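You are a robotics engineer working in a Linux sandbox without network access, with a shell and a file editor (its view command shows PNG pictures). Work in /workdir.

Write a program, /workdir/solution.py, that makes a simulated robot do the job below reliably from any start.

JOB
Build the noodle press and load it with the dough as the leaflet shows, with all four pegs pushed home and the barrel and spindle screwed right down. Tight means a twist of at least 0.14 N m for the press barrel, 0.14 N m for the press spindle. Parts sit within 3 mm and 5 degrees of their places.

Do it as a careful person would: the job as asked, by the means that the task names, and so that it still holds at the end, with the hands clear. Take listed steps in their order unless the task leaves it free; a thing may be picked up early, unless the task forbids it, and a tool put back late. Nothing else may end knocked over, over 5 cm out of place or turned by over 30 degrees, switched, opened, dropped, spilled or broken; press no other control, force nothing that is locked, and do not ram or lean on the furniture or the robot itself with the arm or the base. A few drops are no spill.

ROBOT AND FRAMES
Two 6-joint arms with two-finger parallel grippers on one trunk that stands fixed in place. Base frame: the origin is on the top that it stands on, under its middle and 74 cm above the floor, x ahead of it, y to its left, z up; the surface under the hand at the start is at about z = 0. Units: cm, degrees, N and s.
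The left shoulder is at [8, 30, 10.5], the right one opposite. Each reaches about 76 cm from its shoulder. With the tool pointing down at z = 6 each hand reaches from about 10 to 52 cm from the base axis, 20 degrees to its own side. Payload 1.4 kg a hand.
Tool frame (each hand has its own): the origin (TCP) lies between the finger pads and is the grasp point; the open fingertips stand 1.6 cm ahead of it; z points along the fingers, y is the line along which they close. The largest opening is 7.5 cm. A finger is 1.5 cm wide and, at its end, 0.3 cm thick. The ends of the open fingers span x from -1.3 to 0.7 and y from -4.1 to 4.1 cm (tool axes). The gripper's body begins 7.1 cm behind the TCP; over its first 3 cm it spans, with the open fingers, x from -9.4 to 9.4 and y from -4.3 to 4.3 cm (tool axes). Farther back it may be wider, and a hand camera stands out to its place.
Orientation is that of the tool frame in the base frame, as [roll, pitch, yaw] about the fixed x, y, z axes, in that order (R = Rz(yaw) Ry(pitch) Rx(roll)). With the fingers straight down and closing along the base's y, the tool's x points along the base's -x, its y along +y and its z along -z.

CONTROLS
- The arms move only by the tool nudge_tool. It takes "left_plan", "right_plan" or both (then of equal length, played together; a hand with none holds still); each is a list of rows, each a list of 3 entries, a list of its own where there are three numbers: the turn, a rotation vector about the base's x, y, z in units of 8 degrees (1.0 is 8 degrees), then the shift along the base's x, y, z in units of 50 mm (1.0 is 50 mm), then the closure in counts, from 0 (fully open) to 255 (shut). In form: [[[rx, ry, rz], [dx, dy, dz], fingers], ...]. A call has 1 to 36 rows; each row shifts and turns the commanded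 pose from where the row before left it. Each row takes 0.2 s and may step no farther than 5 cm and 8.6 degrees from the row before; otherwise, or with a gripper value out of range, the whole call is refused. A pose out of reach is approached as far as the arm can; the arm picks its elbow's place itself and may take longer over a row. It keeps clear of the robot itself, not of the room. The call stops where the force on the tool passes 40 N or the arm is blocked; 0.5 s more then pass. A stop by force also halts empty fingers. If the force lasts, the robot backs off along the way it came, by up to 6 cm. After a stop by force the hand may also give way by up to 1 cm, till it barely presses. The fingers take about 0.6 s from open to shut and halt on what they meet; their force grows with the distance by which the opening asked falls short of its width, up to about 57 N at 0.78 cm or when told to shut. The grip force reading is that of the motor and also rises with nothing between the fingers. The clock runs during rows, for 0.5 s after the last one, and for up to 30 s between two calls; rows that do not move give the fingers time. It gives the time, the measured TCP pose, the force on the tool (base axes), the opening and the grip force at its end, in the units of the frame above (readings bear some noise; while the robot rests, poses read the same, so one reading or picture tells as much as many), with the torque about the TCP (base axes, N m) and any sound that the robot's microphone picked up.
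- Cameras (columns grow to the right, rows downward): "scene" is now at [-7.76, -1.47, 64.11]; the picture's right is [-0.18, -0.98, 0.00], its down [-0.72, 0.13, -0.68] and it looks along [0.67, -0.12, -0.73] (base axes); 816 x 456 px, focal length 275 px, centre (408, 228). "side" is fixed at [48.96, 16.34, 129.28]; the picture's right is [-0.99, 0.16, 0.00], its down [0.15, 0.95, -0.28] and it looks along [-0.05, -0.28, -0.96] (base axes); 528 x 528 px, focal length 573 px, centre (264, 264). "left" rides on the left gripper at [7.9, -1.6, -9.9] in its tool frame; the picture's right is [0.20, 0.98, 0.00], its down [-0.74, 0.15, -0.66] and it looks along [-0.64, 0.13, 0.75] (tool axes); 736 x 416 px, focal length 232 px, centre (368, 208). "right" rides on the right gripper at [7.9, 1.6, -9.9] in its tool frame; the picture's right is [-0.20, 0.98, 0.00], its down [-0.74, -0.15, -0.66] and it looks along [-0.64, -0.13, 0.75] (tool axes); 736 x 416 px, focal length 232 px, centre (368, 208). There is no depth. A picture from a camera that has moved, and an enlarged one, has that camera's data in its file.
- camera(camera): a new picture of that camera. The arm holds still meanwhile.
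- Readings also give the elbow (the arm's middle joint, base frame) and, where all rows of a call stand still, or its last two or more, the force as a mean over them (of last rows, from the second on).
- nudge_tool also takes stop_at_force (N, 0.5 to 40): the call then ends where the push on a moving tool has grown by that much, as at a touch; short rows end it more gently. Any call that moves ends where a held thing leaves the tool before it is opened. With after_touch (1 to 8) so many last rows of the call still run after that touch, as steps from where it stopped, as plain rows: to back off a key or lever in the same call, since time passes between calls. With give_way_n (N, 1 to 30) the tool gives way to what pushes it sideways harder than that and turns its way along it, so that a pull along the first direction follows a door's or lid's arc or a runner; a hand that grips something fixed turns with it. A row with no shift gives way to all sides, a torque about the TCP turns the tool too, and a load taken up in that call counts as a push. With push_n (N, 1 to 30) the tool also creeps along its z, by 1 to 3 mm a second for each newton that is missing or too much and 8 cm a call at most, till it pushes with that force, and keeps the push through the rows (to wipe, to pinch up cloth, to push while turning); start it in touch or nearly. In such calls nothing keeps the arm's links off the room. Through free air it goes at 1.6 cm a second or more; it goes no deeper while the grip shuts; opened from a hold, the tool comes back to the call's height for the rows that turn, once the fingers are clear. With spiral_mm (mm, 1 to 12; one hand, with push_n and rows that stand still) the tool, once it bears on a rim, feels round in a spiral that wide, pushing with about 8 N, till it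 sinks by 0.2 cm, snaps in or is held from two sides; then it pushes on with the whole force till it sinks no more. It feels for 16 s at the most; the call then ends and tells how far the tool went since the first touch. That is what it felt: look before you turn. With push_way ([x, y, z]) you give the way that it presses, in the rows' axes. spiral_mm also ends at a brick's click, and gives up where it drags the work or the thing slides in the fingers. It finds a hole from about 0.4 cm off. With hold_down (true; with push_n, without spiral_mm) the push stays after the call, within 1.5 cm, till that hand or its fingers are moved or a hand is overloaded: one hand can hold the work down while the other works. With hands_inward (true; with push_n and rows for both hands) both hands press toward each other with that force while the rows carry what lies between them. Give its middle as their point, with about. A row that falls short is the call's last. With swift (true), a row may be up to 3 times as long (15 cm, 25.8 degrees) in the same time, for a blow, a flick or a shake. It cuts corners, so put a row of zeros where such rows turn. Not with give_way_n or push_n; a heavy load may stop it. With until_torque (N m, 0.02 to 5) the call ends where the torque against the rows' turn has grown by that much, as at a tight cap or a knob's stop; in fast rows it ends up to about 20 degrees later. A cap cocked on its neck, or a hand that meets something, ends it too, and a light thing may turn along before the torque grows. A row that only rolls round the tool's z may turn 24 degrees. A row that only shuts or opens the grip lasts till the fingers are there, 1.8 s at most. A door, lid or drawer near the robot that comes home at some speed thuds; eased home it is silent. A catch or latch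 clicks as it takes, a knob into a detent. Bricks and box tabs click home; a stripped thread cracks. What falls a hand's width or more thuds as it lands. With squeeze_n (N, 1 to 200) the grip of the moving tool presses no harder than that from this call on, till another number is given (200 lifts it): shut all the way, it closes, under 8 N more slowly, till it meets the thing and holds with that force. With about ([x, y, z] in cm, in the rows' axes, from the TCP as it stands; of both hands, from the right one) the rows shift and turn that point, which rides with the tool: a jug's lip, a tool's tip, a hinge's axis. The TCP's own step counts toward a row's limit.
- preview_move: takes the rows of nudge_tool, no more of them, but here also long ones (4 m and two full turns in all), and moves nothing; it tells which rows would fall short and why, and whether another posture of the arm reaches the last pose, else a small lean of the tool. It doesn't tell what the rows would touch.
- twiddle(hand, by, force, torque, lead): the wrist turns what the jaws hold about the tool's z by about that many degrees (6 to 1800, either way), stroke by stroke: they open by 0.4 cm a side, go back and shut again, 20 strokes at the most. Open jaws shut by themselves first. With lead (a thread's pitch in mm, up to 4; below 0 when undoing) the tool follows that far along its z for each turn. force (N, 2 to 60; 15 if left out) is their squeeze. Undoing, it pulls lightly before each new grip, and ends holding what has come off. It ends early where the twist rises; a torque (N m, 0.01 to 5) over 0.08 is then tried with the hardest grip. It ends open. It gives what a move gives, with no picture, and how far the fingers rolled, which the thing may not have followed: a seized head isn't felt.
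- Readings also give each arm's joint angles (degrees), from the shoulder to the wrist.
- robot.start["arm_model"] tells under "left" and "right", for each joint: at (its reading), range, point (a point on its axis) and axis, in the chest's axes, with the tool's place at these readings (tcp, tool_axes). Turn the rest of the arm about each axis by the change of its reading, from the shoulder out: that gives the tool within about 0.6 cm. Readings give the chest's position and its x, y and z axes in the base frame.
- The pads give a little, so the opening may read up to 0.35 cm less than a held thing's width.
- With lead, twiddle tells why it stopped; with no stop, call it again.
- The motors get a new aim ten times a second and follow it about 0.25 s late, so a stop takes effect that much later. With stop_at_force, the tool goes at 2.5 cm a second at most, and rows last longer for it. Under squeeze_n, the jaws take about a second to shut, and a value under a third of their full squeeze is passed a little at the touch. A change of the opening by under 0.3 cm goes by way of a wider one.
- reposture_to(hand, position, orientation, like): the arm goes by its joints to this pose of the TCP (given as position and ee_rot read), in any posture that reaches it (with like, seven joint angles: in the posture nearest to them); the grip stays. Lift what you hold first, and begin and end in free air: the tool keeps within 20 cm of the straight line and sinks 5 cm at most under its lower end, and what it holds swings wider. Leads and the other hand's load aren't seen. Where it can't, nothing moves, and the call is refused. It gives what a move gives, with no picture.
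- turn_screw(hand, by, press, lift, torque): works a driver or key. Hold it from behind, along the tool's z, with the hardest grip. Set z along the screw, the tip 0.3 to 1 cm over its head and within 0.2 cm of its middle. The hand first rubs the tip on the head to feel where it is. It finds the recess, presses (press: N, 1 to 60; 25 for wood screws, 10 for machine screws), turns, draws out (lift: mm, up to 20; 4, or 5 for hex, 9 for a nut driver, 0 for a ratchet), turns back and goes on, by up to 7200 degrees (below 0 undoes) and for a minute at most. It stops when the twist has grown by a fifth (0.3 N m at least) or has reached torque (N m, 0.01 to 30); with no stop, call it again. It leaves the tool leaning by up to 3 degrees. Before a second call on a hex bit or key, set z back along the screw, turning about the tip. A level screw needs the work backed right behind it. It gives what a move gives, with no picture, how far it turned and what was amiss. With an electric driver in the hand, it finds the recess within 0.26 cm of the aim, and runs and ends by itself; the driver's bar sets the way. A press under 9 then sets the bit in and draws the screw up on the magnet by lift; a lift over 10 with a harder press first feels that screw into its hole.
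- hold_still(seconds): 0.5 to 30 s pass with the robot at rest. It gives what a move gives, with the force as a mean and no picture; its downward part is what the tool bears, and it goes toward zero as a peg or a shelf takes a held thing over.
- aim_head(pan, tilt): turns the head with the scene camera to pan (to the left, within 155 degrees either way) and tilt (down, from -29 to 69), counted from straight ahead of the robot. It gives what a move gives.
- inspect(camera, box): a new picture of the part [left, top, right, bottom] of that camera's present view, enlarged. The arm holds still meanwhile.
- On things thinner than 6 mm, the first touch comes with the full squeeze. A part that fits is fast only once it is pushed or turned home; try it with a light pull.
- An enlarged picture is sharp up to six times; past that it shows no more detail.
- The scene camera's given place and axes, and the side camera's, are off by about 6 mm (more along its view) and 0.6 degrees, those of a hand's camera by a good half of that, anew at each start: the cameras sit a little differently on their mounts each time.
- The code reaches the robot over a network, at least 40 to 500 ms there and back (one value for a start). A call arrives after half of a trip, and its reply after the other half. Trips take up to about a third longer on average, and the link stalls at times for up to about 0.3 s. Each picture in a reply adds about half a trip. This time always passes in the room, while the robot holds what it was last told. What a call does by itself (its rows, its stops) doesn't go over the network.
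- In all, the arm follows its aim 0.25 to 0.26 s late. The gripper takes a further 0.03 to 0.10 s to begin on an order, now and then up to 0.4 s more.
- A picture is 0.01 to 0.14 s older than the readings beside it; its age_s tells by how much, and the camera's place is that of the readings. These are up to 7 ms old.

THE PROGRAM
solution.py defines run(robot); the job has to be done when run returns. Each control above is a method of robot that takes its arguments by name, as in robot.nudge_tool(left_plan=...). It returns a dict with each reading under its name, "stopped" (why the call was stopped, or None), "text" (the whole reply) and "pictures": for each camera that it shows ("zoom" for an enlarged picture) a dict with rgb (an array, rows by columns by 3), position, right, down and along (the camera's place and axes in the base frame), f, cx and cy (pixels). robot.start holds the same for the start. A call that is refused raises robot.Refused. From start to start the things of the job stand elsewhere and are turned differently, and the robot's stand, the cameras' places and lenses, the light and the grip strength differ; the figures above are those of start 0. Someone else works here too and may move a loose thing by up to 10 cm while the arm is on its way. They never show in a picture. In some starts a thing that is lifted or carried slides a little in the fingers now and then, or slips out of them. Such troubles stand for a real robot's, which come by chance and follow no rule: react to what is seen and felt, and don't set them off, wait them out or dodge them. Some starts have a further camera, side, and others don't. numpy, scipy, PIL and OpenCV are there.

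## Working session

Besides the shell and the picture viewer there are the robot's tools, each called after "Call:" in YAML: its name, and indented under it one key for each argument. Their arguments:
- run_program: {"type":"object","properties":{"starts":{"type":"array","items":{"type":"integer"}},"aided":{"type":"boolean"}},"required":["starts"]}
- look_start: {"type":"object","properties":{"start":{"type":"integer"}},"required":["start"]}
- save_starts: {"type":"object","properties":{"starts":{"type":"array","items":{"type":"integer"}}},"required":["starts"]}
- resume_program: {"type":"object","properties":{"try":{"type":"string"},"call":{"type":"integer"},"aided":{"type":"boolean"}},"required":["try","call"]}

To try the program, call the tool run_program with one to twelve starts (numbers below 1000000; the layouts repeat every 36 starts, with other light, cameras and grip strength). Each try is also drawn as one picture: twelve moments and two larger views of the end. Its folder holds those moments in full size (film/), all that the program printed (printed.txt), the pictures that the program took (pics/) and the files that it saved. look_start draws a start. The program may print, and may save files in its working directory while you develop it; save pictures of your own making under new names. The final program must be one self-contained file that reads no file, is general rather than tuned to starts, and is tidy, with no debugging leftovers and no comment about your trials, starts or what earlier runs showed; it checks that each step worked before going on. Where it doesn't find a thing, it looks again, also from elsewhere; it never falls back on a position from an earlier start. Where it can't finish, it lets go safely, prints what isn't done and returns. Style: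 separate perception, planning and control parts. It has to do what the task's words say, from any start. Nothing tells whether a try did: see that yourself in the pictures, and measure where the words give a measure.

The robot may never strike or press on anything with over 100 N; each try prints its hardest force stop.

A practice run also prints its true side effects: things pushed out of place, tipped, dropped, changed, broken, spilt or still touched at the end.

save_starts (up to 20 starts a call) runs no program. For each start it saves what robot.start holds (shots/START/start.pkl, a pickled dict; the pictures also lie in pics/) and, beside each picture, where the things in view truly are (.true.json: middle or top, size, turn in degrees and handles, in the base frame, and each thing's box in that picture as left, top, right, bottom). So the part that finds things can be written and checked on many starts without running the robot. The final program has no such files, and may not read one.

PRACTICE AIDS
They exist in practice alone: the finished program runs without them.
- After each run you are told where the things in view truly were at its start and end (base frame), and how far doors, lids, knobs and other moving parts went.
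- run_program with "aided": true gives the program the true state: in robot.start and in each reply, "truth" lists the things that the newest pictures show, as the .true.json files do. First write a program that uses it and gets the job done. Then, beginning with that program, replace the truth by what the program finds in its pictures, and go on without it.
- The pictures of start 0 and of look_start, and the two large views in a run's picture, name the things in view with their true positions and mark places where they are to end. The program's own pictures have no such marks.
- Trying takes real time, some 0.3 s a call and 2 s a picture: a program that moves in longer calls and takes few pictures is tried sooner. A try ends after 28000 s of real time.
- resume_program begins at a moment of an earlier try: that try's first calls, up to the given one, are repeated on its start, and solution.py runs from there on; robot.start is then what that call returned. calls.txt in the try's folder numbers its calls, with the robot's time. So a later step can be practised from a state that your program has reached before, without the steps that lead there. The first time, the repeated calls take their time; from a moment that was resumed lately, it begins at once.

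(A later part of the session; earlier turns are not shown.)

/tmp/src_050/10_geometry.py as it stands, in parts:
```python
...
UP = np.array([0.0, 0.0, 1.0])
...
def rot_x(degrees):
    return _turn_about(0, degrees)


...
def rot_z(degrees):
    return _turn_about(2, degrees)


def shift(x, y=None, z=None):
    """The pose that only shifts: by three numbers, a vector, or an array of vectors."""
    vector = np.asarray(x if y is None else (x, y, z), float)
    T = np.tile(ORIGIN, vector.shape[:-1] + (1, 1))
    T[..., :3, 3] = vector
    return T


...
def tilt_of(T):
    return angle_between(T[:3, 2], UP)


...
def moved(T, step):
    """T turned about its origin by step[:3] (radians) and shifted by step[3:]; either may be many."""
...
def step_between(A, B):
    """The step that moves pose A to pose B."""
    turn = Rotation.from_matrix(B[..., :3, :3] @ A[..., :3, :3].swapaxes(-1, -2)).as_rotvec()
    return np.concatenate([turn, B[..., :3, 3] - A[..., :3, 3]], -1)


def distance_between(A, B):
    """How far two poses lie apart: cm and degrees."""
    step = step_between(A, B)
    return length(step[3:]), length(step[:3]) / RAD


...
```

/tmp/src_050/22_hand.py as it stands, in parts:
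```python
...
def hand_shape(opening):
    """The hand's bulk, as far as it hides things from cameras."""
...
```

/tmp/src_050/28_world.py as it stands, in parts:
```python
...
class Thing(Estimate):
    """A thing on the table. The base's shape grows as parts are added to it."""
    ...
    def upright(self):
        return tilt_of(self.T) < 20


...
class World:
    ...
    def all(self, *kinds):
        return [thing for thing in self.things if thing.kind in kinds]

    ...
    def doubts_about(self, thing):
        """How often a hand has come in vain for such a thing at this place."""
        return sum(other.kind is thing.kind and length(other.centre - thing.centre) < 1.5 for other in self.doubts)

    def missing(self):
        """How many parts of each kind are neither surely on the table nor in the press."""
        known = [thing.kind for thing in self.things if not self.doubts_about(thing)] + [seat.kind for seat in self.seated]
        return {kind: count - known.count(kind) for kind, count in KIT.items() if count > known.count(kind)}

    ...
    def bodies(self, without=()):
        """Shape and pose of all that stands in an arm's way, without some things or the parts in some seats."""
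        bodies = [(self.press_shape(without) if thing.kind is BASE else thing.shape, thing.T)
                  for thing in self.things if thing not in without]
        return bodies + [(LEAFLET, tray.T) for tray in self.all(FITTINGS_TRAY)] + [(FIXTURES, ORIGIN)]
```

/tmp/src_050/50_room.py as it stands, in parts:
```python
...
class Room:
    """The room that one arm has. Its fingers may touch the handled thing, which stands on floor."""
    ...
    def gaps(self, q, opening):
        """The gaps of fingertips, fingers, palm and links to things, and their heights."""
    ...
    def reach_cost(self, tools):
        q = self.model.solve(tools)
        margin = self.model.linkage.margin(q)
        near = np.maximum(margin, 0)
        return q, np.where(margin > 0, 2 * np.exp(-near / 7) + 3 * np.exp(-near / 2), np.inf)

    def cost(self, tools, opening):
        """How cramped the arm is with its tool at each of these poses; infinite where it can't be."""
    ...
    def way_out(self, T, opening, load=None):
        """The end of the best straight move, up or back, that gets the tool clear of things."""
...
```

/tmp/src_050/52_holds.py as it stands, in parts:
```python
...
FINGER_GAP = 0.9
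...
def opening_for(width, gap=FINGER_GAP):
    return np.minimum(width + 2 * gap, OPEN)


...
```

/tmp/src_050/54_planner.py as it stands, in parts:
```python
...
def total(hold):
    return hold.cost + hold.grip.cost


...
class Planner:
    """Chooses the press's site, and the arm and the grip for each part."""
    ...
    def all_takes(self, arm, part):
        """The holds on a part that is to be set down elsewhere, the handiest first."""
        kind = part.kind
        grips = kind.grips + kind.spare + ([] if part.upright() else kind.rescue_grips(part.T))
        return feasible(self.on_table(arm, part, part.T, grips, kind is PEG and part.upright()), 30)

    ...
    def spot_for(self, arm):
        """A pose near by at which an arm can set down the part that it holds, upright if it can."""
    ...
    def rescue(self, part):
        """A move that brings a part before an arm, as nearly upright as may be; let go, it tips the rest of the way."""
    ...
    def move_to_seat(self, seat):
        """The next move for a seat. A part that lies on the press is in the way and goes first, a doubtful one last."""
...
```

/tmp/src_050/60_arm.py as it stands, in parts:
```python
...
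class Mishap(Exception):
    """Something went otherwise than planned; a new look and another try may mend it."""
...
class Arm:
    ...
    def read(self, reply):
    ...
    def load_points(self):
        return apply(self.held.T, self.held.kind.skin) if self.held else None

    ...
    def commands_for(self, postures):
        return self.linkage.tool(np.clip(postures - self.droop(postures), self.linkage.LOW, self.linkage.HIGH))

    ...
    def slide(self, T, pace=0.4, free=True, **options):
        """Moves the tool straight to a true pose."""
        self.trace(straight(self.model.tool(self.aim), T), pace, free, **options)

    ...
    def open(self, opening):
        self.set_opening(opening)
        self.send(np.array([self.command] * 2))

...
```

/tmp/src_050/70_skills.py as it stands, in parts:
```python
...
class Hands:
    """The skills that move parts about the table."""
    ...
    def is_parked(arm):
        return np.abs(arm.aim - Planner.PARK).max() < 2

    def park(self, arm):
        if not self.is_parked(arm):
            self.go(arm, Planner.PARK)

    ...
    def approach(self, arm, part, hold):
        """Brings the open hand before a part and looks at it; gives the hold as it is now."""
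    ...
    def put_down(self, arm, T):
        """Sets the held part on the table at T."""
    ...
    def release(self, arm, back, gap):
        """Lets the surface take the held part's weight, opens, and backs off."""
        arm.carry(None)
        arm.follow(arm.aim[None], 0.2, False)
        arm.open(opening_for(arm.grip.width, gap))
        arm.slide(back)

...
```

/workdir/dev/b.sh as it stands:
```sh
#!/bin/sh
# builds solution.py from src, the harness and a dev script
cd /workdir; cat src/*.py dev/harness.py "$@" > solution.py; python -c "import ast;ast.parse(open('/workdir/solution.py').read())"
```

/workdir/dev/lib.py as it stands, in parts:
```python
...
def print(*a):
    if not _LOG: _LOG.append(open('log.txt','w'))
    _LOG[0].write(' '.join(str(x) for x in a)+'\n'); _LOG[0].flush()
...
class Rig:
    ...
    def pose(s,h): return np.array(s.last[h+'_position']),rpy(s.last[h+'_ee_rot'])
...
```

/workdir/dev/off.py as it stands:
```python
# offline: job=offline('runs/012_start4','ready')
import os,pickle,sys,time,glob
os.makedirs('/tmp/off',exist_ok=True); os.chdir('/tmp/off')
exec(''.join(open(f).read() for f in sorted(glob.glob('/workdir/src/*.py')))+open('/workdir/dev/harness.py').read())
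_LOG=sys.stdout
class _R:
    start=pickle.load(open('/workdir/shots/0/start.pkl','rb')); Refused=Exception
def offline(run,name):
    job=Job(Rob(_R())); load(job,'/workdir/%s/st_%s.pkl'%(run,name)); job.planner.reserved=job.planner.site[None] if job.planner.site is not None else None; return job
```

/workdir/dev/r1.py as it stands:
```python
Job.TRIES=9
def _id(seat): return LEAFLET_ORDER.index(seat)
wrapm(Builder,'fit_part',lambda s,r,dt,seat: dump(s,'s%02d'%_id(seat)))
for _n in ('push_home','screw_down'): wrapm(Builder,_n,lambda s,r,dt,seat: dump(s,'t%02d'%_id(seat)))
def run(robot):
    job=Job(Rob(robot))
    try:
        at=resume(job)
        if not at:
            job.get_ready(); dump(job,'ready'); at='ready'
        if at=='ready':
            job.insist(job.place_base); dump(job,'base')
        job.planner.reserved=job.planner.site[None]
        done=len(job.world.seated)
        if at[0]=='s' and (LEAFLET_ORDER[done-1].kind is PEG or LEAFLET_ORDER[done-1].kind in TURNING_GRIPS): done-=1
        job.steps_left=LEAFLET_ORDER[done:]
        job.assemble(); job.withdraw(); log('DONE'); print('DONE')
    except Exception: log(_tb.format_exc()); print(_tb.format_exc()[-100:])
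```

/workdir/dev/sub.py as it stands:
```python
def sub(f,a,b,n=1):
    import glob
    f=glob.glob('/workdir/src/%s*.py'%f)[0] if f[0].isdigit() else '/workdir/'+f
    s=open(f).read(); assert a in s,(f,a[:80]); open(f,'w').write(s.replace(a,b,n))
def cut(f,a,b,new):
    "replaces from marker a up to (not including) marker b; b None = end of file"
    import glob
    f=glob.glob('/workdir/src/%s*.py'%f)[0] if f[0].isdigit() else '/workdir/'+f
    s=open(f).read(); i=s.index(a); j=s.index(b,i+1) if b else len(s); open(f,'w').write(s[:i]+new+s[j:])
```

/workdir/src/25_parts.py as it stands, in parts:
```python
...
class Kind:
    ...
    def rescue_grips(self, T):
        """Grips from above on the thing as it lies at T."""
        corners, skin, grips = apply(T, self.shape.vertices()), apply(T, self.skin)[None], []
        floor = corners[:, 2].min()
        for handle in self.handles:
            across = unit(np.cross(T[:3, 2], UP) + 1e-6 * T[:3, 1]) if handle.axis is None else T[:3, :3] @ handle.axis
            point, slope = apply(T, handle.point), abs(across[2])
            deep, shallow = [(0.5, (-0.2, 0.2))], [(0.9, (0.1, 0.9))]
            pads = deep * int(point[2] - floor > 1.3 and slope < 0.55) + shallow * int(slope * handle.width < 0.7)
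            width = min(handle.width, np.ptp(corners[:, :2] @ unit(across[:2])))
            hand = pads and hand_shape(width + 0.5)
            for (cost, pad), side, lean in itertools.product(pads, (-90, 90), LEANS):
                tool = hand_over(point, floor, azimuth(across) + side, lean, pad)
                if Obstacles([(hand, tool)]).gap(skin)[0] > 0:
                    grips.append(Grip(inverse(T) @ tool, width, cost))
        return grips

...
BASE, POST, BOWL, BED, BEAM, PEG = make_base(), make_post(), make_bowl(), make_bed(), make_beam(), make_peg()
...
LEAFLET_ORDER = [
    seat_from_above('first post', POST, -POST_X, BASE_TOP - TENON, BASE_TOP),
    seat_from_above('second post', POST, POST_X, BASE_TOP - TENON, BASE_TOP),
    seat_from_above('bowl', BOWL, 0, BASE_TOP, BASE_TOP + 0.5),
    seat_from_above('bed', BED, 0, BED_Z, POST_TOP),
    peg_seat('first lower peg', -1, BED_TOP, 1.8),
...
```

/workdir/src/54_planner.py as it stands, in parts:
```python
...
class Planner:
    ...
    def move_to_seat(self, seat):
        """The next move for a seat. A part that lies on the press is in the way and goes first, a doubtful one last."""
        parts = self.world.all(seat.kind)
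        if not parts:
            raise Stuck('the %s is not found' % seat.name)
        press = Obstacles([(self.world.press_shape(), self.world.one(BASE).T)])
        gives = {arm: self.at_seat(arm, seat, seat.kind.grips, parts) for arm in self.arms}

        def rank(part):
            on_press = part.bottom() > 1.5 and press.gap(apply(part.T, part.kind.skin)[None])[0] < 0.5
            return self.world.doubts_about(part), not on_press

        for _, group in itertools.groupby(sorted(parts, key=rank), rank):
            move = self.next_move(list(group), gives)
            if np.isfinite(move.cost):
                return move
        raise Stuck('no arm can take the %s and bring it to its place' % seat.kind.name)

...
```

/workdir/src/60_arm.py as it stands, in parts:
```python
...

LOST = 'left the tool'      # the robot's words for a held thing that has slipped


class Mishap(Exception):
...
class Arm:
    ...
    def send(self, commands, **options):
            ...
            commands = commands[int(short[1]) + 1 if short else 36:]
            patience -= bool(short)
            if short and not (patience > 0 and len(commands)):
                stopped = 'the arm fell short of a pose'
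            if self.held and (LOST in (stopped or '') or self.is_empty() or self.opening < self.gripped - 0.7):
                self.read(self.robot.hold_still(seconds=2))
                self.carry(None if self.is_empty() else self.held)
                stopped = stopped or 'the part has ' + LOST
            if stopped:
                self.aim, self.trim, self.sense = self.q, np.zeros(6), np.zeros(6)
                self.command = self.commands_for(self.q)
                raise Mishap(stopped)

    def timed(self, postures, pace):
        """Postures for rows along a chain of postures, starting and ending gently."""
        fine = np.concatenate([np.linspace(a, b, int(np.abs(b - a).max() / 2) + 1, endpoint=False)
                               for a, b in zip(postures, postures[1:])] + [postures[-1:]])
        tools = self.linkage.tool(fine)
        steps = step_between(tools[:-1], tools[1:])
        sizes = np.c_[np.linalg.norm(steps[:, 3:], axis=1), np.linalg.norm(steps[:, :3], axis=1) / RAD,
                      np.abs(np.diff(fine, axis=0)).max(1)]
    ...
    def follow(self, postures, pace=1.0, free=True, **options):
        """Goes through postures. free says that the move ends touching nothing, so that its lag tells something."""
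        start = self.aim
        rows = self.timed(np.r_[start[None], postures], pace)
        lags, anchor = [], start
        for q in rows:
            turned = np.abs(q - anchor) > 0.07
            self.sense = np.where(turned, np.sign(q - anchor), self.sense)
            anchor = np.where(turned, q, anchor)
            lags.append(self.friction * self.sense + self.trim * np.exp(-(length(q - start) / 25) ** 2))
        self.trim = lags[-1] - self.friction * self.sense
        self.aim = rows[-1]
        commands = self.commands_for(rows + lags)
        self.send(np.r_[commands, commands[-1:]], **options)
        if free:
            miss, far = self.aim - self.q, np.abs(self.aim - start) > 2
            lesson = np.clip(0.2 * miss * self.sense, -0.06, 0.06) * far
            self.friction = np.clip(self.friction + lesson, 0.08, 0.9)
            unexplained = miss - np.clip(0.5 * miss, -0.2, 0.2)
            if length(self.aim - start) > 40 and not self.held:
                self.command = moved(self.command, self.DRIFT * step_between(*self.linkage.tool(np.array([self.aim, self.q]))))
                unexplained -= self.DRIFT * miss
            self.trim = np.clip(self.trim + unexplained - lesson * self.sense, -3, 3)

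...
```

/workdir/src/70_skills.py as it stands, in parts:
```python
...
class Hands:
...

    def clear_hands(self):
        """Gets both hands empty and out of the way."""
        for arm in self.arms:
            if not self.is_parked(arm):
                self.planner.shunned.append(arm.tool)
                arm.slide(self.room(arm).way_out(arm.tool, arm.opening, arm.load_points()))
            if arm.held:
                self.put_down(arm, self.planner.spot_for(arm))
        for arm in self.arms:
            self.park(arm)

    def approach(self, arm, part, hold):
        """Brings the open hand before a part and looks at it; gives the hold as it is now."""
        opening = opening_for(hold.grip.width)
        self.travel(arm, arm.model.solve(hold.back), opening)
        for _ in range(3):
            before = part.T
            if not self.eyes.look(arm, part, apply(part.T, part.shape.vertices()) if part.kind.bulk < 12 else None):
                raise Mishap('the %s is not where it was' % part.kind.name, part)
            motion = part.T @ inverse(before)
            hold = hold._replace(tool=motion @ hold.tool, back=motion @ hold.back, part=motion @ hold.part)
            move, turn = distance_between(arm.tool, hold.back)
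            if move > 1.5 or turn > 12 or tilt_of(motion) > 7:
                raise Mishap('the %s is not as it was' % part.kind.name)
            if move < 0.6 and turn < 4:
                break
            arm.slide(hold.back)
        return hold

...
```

View /workdir/pics/a.jpg

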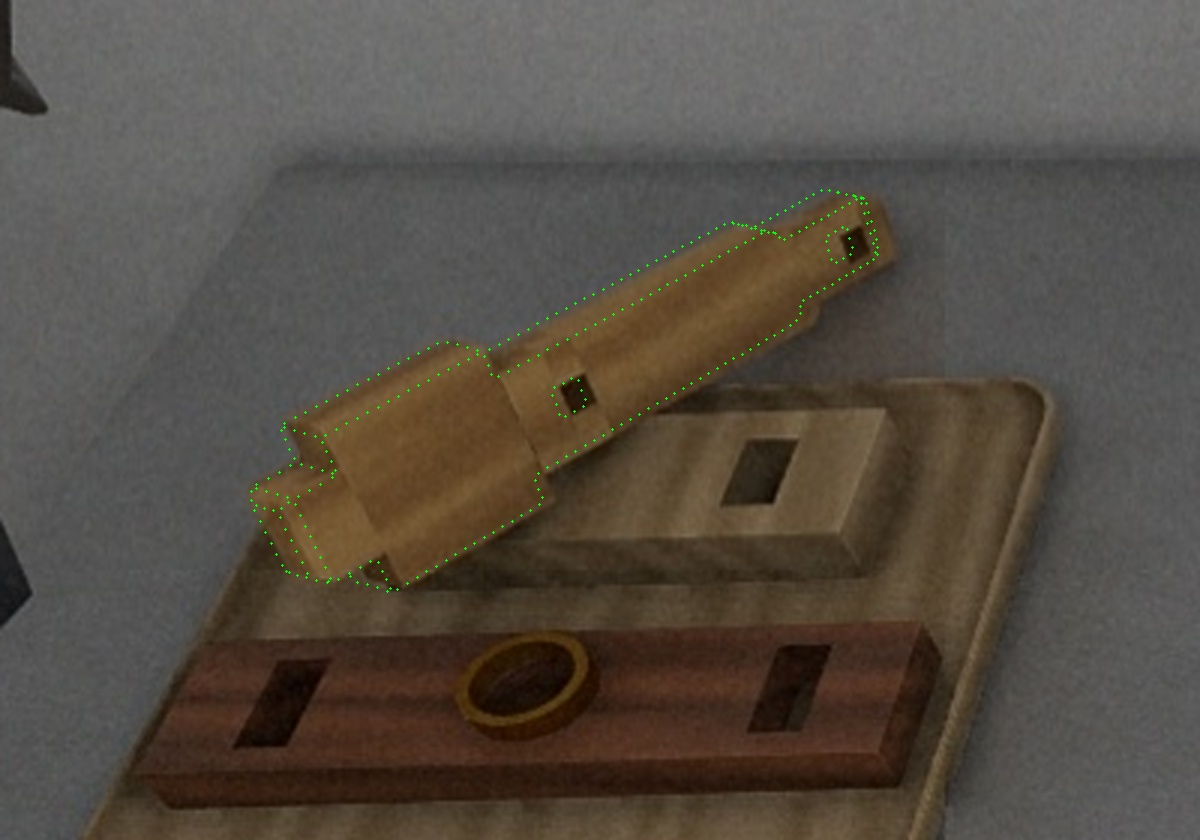

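```bash
cd /workdir && export OMP_NUM_THREADS=1 && grep -n "^#5[78][0-9] \|^#59[0-9] " runs/049_start24/log.txt | cut -c1-200; cat > /tmp/p2.py <<'EOF'
exec(open('/workdir/dev/sv.py').read())
for run,T in (('37',shift(47.52,58.43,7.0)@rot_z(70.3)@rot_x(103.4)),('43',shift(58.6,20.4,3.53)@rot_z(-41)@rot_x(94.5))):
  job=offline('runs/052_start'+run,'s00'); W=job.world; P=job.planner
  for a in job.arms: a.q=a.aim=Planner.PARK.copy()
  W.things[:]=[t for t in W.things if t.kind is not POST]
  post=Thing(POST,T); W.things.append(post)
  G=POST.rescue_grips(T); print(len(G))
  for a in job.arms:
    room=Room(a.model,P.bodies(a,[post]),[(POST.shape,T)],0.1)
    tools=T@np.array([g.pose for g in G]); q,c=room.reach_cost(tools); ok=np.isfinite(c)
    print(a.side,ok.sum())
    if ok.any():
        g,h=room.gaps(q[ok],3.4)
        for k,i in enumerate(np.flatnonzero(ok)): print(G[i].pose[:3,3],'lean %.0f'%(180-tilt_of(tools[i])),'%.1f'%c[i],g[k],h[k])
    tk=P.all_takes(a,post); print([round(total(h),1) for h in tk])
  print(P.rescue(post).cost)
EOF
python /tmp/p2.py
```

```text
426:#570 t1102    mv r free (26.90 8.76 26.93 y-171.4 t104.7) miss [-0.06 0.01 0.10 | 0.3 -0.3 -0.1] F [0.4, 1.0, -0.7] M [-0.02, 0.02, -0.01] op 7.50 
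427:#570 t1102 STATE t12 real 963 rss 421
428:#570 t1102  PLAN right spindle (48.42 -45.18 0.47 y90.5 t0.1) cost 1.5 grip 9 w3.0 tool tilt 54 head -90 put None cpu 0.0
429:#570 t1102    route 4 cpu 1.3
430:#571 t1110    mv r free (48.58 -40.81 10.50 y89.3 t125.6) miss [0.19 0.04 0.38 | -0.3 -1.0 0.1] F [-0.3, -1.1, -0.3] M [-0.01, 0.01, -0.01] op 4.81 
431:#573 t1110   LOOK k0573 right True q mera=0.80 sure=0.81 tool [-0.04 0.02 0.05 | 0.2 -0.0 0.0] spindle[-0.22 -0.07 0.05 | -0.1 -0.1 -0.8]  cpu 0.3
432:#574 t1112    mv r free (48.01 -43.14 8.58 y90.5 t125.7) miss [-0.21 -0.03 -0.04 | -0.2 0.6 0.0] F [0.4, -1.0, 0.3] M [0.02, 0.03, 0.01] op 4.81 
433:#575 t1115    mv shake [-0.07 0.02 -0.06 | 0.1 0.4 -0.2] off 0.12
434:#576 t1116    mv r free (48.18 -44.49 7.60 y89.8 t125.8) miss [-0.03 -0.03 -0.04 | -0.1 0.1 0.1] F [1.6, 0.5, -0.3] M [-0.02, -0.01, 0.0] op 4.81 
435:#577 t1118    shut right (200.0, 0.0) 2.93 58.50
436:#578 t1120    mv r free (48.19 -44.58 11.08 y89.7 t125.9) miss [-0.02 -0.02 -0.18 | 0.1 -0.1 0.1] F [-0.1, -0.7, -2.0] M [0.03, -0.02, -0.02] op 2.93 
437:#578 t1120    route 3 cpu 0.5
438:#580 t1132    mv r free (33.75 -0.57 31.65 y-80.4 t126.0) miss [0.01 -0.17 0.06 | 0.2 -0.4 -0.4] F [0.3, -0.1, -3.2] M [-0.05, -0.04, 0.02] op 2.93 
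439:#582 t1132   LOOK k0582 right True q held=0.66 mera=0.82 sure=0.88 tool [0.05 -0.04 0.08 | 0.0 0.1 -0.1] base[0.07 0.01 -0.01 | -0.0 0.1 -0.4] held [-0.57 -0.20 1.67 | 0.3 -3.6 -0.4] cpu 0.4
440:#582 t1132 MISHAP Mishap the spindle cannot be fitted as it is held insert < fit_part < do_step < insist
441:#583 t1135    mv r free (35.59 -0.88 33.41 y-73.8 t123.8) miss [1.61 0.92 0.81 | 2.6 -4.2 0.0] F [-2.3, 0.2, -6.1] M [0.08, -0.22, -0.03] op 2.93 
442:#583 t1135    route 3 cpu 0.6
443:#584 t1140    mv r free (54.32 -1.99 11.17 y-100.3 t129.8) miss [-0.18 -0.16 -0.15 | -0.2 -0.0 0.1] F [-3.5, -0.5, -3.5] M [0.01, 0.02, 0.05] op 2.93 
444:#585 t1140   LOOK k0585 right True q held=0.71 mera=0.78 tool [-0.00 0.05 -0.06 | 0.2 0.0 0.0]  held [-0.16 0.15 -1.02 | -0.8 0.6 0.1] cpu 0.3
445:#585 t1140    route 3 cpu 0.1
446:#586 t1142    mv r free (54.89 -1.25 10.90 y-99.7 t128.3) miss [0.19 0.01 0.31 | 0.6 -0.7 0.1] F [-0.4, 0.3, -0.7] M [-0.04, 0.0, -0.03] op 2.93 
447:#587 t1142   LOOK k0587 right True q held=0.73 mera=0.79 tool [0.07 -0.02 -0.03 | -0.0 0.0 -0.1]  held [0.07 0.02 -0.06 | -0.2 0.5 0.0] cpu 0.2
448:#588 t1144    mv r free (54.65 -1.14 7.72 y-100.4 t128.4) miss [-0.05 0.09 0.02 | 0.0 -0.1 0.0] F [0.6, -0.6, -1.0] M [-0.03, 0.01, 0.03] op 2.93 
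449:#589 t1146    mv r CONT (54.67 -1.14 6.83 y-100.4 t128.3) miss [-0.03 0.09 0.05 | 0.1 -0.1 0.0] F [0.6, -0.1, -0.7] M [-0.07, 0.03, 0.0] op 2.93 
450:#590 t1146    mv r CONT (54.71 -1.12 6.80 y-100.6 t128.2) miss [-0.01 0.08 -0.06 | 0.1 0.0 -0.1] F [-1.7, -1.2, 0.6] M [0.01, 0.0, 0.0] op 2.93 
451:#592 t1150    mv r free (54.08 -4.71 9.39 y-100.8 t128.6) miss [0.04 -0.01 -0.31 | -0.1 0.1 -0.2] F [1.7, -0.6, -0.6] M [0.0, 0.02, -0.01] op 4.83 
452:#593 t1155    mv r free (28.94 -42.77 33.65 y142.9 t133.1) miss [-0.08 0.07 0.12 | -0.5 -0.1 0.1] F [0.3, 0.1, 0.7] M [0.0, 0.02, 0.02] op 4.83 
65
left 10
[ 0.   -0.02  6.22] lean 36 0.0 [1.27 3.   0.87 2.98] [ 3.9   6.8   7.44 15.02]
[ 0.   -0.07  6.23] lean 46 0.0 [1.31 3.   0.97 1.98] [ 3.94  6.45  5.04 15.93]
[0.   0.66 5.88] lean 36 0.0 [2.01 3.   1.56 2.93] [ 4.64  7.55  8.18 15.06]
[0.   0.54 5.78] lean 46 0.0 [2.02 3.   1.42 2.02] [ 4.65  7.15  5.74 16.02]
[-0.   -0.02 10.72] lean 36 0.1 [0.24 3.   0.87 3.  ] [ 2.86  5.76  6.4  13.55]
[-0.   -0.07 10.73] lean 46 0.0 [ 0.28  2.78 -0.2   3.  ] [ 2.9   5.4   3.99 14.95]
[-0.    0.66 10.38] lean 36 0.1 [0.98 3.   1.56 3.  ] [ 3.6   6.5   7.14 13.57]
[ 0.    0.54 10.28] lean 46 0.0 [0.98 3.   0.42 2.94] [ 3.6   6.11  4.69 15.06]
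[ 0.   -0.07 15.73] lean 46 0.0 [ 1.12  1.63 -0.9   3.  ] [ 1.74  4.24  2.83 13.34]
[ 0.    0.54 15.28] lean 46 0.1 [ 1.23  2.33 -0.9   3.  ] [ 2.44  4.95  3.54 13.48]
[np.float64(1.1), np.float64(1.4), np.float64(1.6), np.float64(1.8), np.float64(2.2), np.float64(2.8), np.float64(3.5)]
right 0
[]
13.080725259379951
67
left 41
[-0.    0.26  6.4 ] lean 28 0.2 [-0.21 -1.06 -0.95 -0.6 ] [ 1.71  3.12  4.56 12.24]
[-0.    0.24  6.35] lean 18 0.3 [-0.18 -1.   -1.21 -0.42] [ 1.66  3.86  6.43 14.07]
[-0.    0.18  6.28] lean 0 0.8 [ 0.06 -0.66 -0.79 -3.11] [ 1.67  5.06  9.42 13.46]
[-0.    0.14  6.75] lean 20 0.2 [ 1.18 -1.09 -1.2  -3.97] [ 1.46  4.81  8.55 13.57]
[0.   0.07 6.78] lean 36 0.0 [ 1.   -1.29 -1.02 -1.13] [ 1.43  4.33  4.97 14.89]
[-0.    0.02  6.78] lean 46 0.0 [ 0.93 -1.32 -0.99  0.26] [ 1.47  3.97  2.56 14.08]
[-0.    0.79  6.95] lean 28 0.2 [-0.66 -1.03 -0.41 -0.78] [ 2.19  3.59  5.04 12.71]
[0.   0.85 6.81] lean 18 0.3 [-0.56 -0.87 -0.96  0.13] [ 2.23  4.43  7.   14.64]
[-0.    0.91  6.53] lean 0 1.0 [-0.17 -0.8  -1.02 -2.64] [ 2.37  5.76 10.12 13.49]
[-0.    0.89  6.64] lean 20 0.3 [ 1.21 -0.93 -0.93 -3.74] [ 2.22  5.57  9.31 13.49]
[-0.    0.82  6.88] lean 36 0.0 [ 0.87 -1.   -0.98 -0.74] [ 2.17  5.07  5.71 14.93]
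[0.   0.74 7.02] lean 46 0.0 [ 0.7  -1.21 -0.53  0.7 ] [ 2.17  4.67  3.26 14.78]
[-0.    0.26 10.9 ] lean 28 0.1 [-1.14 -0.32  1.16 -2.69] [ 1.36  2.76  4.21 11.88]
[-0.    0.24 10.85] lean 18 0.1 [-1.01 -0.56  1.08 -1.1 ] [ 1.31  3.51  6.08 13.72]
[-0.    0.18 10.78] lean 0 0.4 [-1.14 -0.96 -0.19 -0.3 ] [ 1.32  4.7   9.07 14.38]
[ 0.    0.22 11.18] lean 0 3.9 [-0.85 -0.85 -0.85 -2.65] [ 1.32  4.7   9.07 11.91]
[-0.    0.14 11.25] lean 20 0.1 [-1.13 -0.85 -0.84 -1.34] [ 1.11  4.46  8.2  14.47]
[-0.    0.07 11.28] lean 36 0.0 [-1.03 -0.37 -0.2   0.85] [ 1.08  3.98  4.61 15.11]
[ 0.    0.02 11.28] lean 46 0.0 [-1.15 -0.33 -0.57 -0.6 ] [ 1.12  3.62  2.21 13.72]
[-0.    0.79 11.45] lean 28 0.1 [-1.06  0.23  0.94 -2.66] [ 1.83  3.24  4.69 12.36]
[-0.    0.85 11.31] lean 18 0.1 [-0.95 -0.03  1.42 -1.02] [ 1.88  4.08  6.65 14.29]
[-0.    0.91 11.03] lean 0 0.4 [-0.78 -0.59  0.26  0.17] [ 2.02  5.4   9.77 14.43]
[-0.    0.89 11.14] lean 20 0.2 [-0.98 -0.58 -0.57 -1.07] [ 1.87  5.22  8.96 14.46]
[-0.    0.82 11.38] lean 36 0.1 [-1.   -0.23  0.2   1.1 ] [ 1.82  4.72  5.36 15.24]
[-0.    0.74 11.52] lean 46 0.0 [-0.88  0.12  0.16 -0.51] [ 1.82  4.32  2.91 14.43]
[-0.    0.26 15.9 ] lean 28 0.1 [ 0.87 -0.25 -1.05 -2.25] [ 0.97  2.37  3.82 11.42]
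[ 0.    0.24 15.85] lean 18 0.1 [ 0.88  0.38  0.81 -1.86] [ 0.91  3.12  5.69 13.32]
[-0.    0.18 15.78] lean 0 0.2 [ 0.97  1.73  1.   -0.42] [ 0.92  4.31  8.67 14.92]
[ 0.    0.1  15.74] lean 20 1.8 [ 1.2   0.82  0.94 -1.22] [ 0.72  4.07  7.81 13.72]
[ 0.    0.22 16.18] lean 0 0.5 [ 0.61 -0.93 -1.26 -2.69] [ 0.92  4.31  8.67 13.75]
[-0.    0.14 16.25] lean 20 0.1 [ 1.13 -0.57  0.45  0.71] [ 0.72  4.07  7.81 15.  ]
[-0.    0.07 16.28] lean 36 0.1 [ 1.04  1.52 -0.66 -1.42] [ 0.68  3.58  4.22 14.72]
[ 0.    0.02 16.28] lean 46 0.1 [ 1.03  2.01 -2.51 -2.01] [ 0.73  3.23  1.82 13.33]
[-0.    0.79 16.45] lean 28 0.1 [ 1.41 -0.85 -0.58 -1.71] [ 1.44  2.85  4.3  11.86]
[ 0.    0.85 16.31] lean 18 0.1 [ 1.4  -0.11  1.37 -1.46] [ 1.49  3.69  6.26 13.89]
[-0.    0.91 16.03] lean 0 0.3 [1.43 1.47 1.15 0.06] [ 1.62  5.01  9.37 14.97]
[ 0.    0.86 15.72] lean 20 3.0 [ 1.52  1.14  1.27 -0.9 ] [ 1.48  4.83  8.57 13.7 ]
[ 0.    0.89 15.83] lean 0 0.7 [ 0.7  -0.83 -1.16 -2.61] [ 1.62  5.01  9.37 13.66]
[-0.    0.89 16.14] lean 20 0.2 [ 1.4  -0.3   0.72  1.02] [ 1.48  4.83  8.57 15.01]
[-0.    0.82 16.38] lean 36 0.1 [ 1.44  1.91  0.09 -1.19] [ 1.43  4.33  4.96 15.33]
[-0.    0.74 16.52] lean 46 0.1 [ 1.48  2.32 -2.36 -1.63] [ 1.43  3.93  2.52 14.03]
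[]
right 10
[-0.    0.02  6.78] lean 46 0.3 [ 0.93 -1.32 -0.99  1.07] [ 1.47  3.97  2.56 11.78]
[0.   0.74 7.02] lean 46 0.3 [ 0.7  -1.21 -0.53  1.21] [ 2.17  4.67  3.26 12.07]
[-0.    0.07 11.28] lean 36 0.2 [-1.03 -0.37 -0.2   1.54] [ 1.08  3.98  4.61 12.53]
[ 0.    0.02 11.28] lean 46 0.0 [-1.15 -0.33 -0.57  0.94] [ 1.12  3.62  2.21 13.57]
[-0.    0.82 11.38] lean 36 0.2 [-1.   -0.23  0.2   1.58] [ 1.82  4.72  5.36 12.64]
[-0.    0.74 11.52] lean 46 0.0 [-0.88  0.12  0.16  1.09] [ 1.82  4.32  2.91 14.27]
[-0.    0.07 16.28] lean 36 0.0 [1.04 1.52 0.3  1.2 ] [ 0.68  3.58  4.22 14.55]
[ 0.    0.02 16.28] lean 46 0.0 [1.03 2.01 0.42 1.35] [ 0.73  3.23  1.82 13.18]
[-0.    0.82 16.38] lean 36 0.0 [1.44 1.91 0.15 1.28] [ 1.43  4.33  4.96 15.29]
[-0.    0.74 16.52] lean 46 0.0 [1.48 2.32 0.3  1.35] [ 1.43  3.93  2.52 13.88]
[]
inf
```

```bash
cd /workdir && export OMP_NUM_THREADS=1 && sed -n '/FOUND \[(.post/,$p' runs/052_start37/log.txt | head -12 | cut -c1-170; cat > /tmp/p2.py <<'EOF'
exec(open('/workdir/dev/sv.py').read())
for roll in (0,180,5,-5,12,-12):
  T=shift(47.52,58.43,7.0)@rot_z(70.3)@rot_x(103.4)@rot_z(roll)
  job=offline('runs/052_start37','s00'); W=job.world; P=job.planner
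  for a in job.arms: a.q=a.aim=Planner.PARK.copy()
  W.things[:]=[t for t in W.things if t.kind is not POST]
  post=Thing(POST,T); W.things.append(post)
  print(roll,len(P.all_takes(job.arms[0],post)))
  try: P.move_to_seat(LEAFLET_ORDER[1])
  except Stuck as e: print(e)
EOF
python /tmp/p2.py; grep -n "def yaw_of" -A4 src/10_geometry.py
```

```text
#196 t438   FOUND [('post', '(47.52 58.43 7.00 y70.3 t103.4)')] cpu 3.4
#196 t438 MISHAP Stuck no arm can take the post and bring it to its place move_to_seat < take_for < fit_part < do_step < insist
#197 t444    mv l free (43.65 43.72 16.92 y-160.4 t169.9) miss [0.01 -0.01 0.00 | 0.0 -0.0 -0.1] F [-0.9, -1.1, -0.3] M [-0.01, -0.03, 0.01] op 7.50 
#198 t446    mv l free (29.51 43.03 34.27 y-141.9 t130.0) miss [0.11 0.10 -0.07 | -0.1 -0.3 0.1] F [0.3, 0.1, 1.1] M [0.0, 0.0, -0.01] op 7.50 
#208 t446   REVIEW missing [] cpu 0.8
#208 t446   FOUND [] cpu 0.0
#208 t446 MISHAP Stuck no arm can take the post and bring it to its place move_to_seat < take_for < fit_part < do_step < insist
#218 t446   REVIEW missing [] cpu 0.7
#218 t446   FOUND [] cpu 0.0
#218 t446 MISHAP Stuck no arm can take the post and bring it to its place move_to_seat < take_for < fit_part < do_step < insist
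#228 t446   REVIEW missing [] cpu 0.7
#228 t446   FOUND [] cpu 0.0
0 7
#158 t0  PLAN left post (47.52 58.43 7.00 y70.3 t103.4) cost 13.1 grip 13 w1.6 tool tilt 36 head -20 put (35.37 35.00 3.27 y90.0 t93.4) cpu 1.9
180 7
#158 t0  PLAN left post (47.52 58.43 7.00 y-109.7 t103.4) cost 13.1 grip 13 w1.6 tool tilt 36 head -20 put (35.37 35.00 3.27 y-90.0 t93.4) cpu 1.8
5 4
#158 t0  PLAN left post (47.52 58.43 7.00 y69.1 t103.4) cost 13.4 grip 13 w1.6 tool tilt 36 head -21 put (35.37 34.75 3.32 y90.8 t93.4) cpu 1.7
-5 0
no arm can take the post and bring it to its place
12 0
no arm can take the post and bring it to its place
-12 0
no arm can take the post and bring it to its place
87:def yaw_of(T):
88-    return azimuth(T[:3, 0])
89-
90-
91-def angle_between(a, b):
```

```bash
cd /workdir && export OMP_NUM_THREADS=1 && python - <<'EOF'
exec(open('/workdir/dev/sub.py').read())
sub('25',"""            hand = pads and hand_shape(width + 0.5)
""","""            hand = pads and hand_shape(width + 0.5 + 5 * slope * (self.bulk > 12))
""")
sub('54','''"""The next move for a seat. A part that lies on the press is in the way and goes first, a doubtful one last."""''',
 '''"""The next move for a seat. A part on the press goes first, then a fallen post, and a doubtful part last."""''')
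sub('54',"""            return self.world.doubts_about(part), not on_press
""","""            return self.world.doubts_about(part), not on_press, part.upright() or part.kind is not POST
""")
sub('60',"""LOST = 'left the tool'      # the robot's words for a held thing that has slipped
""","""LOST = 'left the tool'      # the robot's words for a held thing that has slipped
HELD_BACK = 'the part has met something on its way'
""")
sub('60',"""            if stopped:
                self.aim, self.trim, self.sense = self.q, np.zeros(6), np.zeros(6)
                self.command = self.commands_for(self.q)
                raise Mishap(stopped)
""","""            if stopped:
                self.command = self.commands_for(self.q)
                self.break_off(stopped)

    def break_off(self, reason):
        self.aim, self.trim, self.sense = self.q, np.zeros(6), np.zeros(6)
        raise Mishap(reason)

    def lag(self):
        \"\"\"How far the tool is from where it was last asked to be.\"\"\"
        return distance_between(*self.linkage.tool(np.array([self.aim, self.q])))[0]
""")
sub('60',"""        if free:
            miss, far =""","""        if free and self.held and self.lag() > 2.5:
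            self.break_off(HELD_BACK)
        if free:
            miss, far =""")
sub('60',"""                self.command = moved(self.command, self.DRIFT * step_between(*self.linkage.tool(np.array([self.aim, self.q]))))
""","""                asked, reached = self.linkage.tool(np.array([self.aim, self.q]))
                self.command = moved(self.command, self.DRIFT * step_between(asked, reached))
""")
cut('70','    def clear_hands(self):','    def approach(','''    def back_out(self, arm):
        arm.slide(self.room(arm).way_out(arm.tool, arm.opening, arm.load_points()), free=not arm.held)

    def clear_hands(self):
        """Gets both hands empty and out of the way."""
        for arm in self.arms:
            if not self.is_parked(arm):
                self.planner.shunned.append(arm.tool)
                self.back_out(arm)
            if arm.held:
                self.unload(arm)
        for arm in self.arms:
            self.park(arm)

    def unload(self, arm):
        """Sets the held part down. If it isn't in the hand as it seems to be, it is set down by feel."""
        for _ in range(3):
            try:
                return self.put_down(arm, self.planner.spot_for(arm))
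            except (Mishap, Stuck) as trouble:
                if not arm.held:
                    raise
                if str(trouble) == HELD_BACK:
                    break
        room = self.room(arm)
        for tool in shift(np.outer(np.arange(0, 30, 1.5), -UP)) @ arm.tool:
            if arm.lag() > 0.8 or np.isinf(room.cost(tool[None], opening_for(arm.grip.width))[0]):
                break
            arm.slide(tool, 0.3, False)
        arm.aim = arm.q
        self.release(arm, arm.tool, FINGER_GAP)
        self.back_out(arm)

''')
EOF
cat > /tmp/p2.py <<'EOF'
exec(open('/workdir/dev/sv.py').read())
for roll in (5,-5,12,-12):
  T=shift(47.52,58.43,7.0)@rot_z(70.3)@rot_x(103.4)@rot_z(roll)
  job=offline('runs/052_start37','s00'); W=job.world; P=job.planner
  for a in job.arms: a.q=a.aim=Planner.PARK.copy()
  W.things[:]=[t for t in W.things if t.kind is not POST]
  post=Thing(POST,T); W.things.append(post)
  print(roll,len(P.all_takes(job.arms[0],post)))
  try: P.move_to_seat(LEAFLET_ORDER[1])
  except Stuck as e: print(e)
job=offline('runs/052_start43','base'); W=job.world; P=job.planner
for a in job.arms: a.q=a.aim=Planner.PARK.copy()
W.all(POST)[0].T=shift(58.6,20.4,3.53)@rot_z(-41)@rot_x(94.5)
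P.move_to_seat(LEAFLET_ORDER[0])
EOF
python /tmp/p2.py; grep -n "def distance_between" -A6 src/10_geometry.py
```

```text
5 8
#158 t0  PLAN left post (47.52 58.43 7.00 y69.1 t103.4) cost 13.4 grip 13 w1.6 tool tilt 36 head -21 put (35.37 34.75 3.32 y90.8 t93.4) cpu 1.9
-5 7
#158 t0  PLAN left post (47.52 58.43 7.00 y71.5 t103.4) cost 13.4 grip 13 w1.6 tool tilt 36 head -19 put (35.37 35.25 3.32 y89.2 t93.4) cpu 1.8
12 8
#158 t0  PLAN left post (47.52 58.43 7.00 y67.5 t103.4) cost 13.9 grip 13 w1.6 tool tilt 36 head -23 put (35.39 34.39 3.37 y92.1 t93.4) cpu 1.9
-12 6
#158 t0  PLAN left post (47.52 58.43 7.00 y73.1 t103.4) cost 14.0 grip 13 w1.6 tool tilt 36 head -17 put (35.39 35.61 3.37 y87.9 t93.4) cpu 1.8
#48 t0  PLAN left post (58.60 20.40 3.53 y-41.0 t94.5) cost 4.6 grip 13 w1.6 tool tilt 0 head -131 put (58.50 31.50 0.00 y120.0 t0.0) cpu 1.0
119:def distance_between(A, B):
120-    """How far two poses lie apart: cm and degrees."""
121-    step = step_between(A, B)
122-    return length(step[3:]), length(step[:3]) / RAD
123-
124-
125-def straight(A, B, spacing=1.0):
```

```bash
cd /workdir && ls -d runs/04[03]_start* | tr '\n' ' '; cat >> dev/r1.py <<'EOF'
_search0=Hands.search
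def _search(self,*a):
    _search0(self,*a)
    _ST['ns']=_ST.get('ns',0)+1 if self.world.missing() else 0
    if _ST['ns']>2: raise SystemError('dev: search failed thrice')
Hands.search=_search
EOF
dev/b.sh dev/r1.py; cp -r src /tmp/src_053
```

```text
runs/040_start10 runs/040_start12 runs/040_start15 runs/040_start16 runs/040_start19 runs/040_start21 runs/040_start22 runs/040_start23 runs/040_start24 runs/040_start25 runs/043_start0 runs/043_start1 runs/043_start10 runs/043_start13 runs/043_start17 runs/043_start2 runs/043_start24 runs/043_start4 runs/043_start7 runs/043_start8 
```

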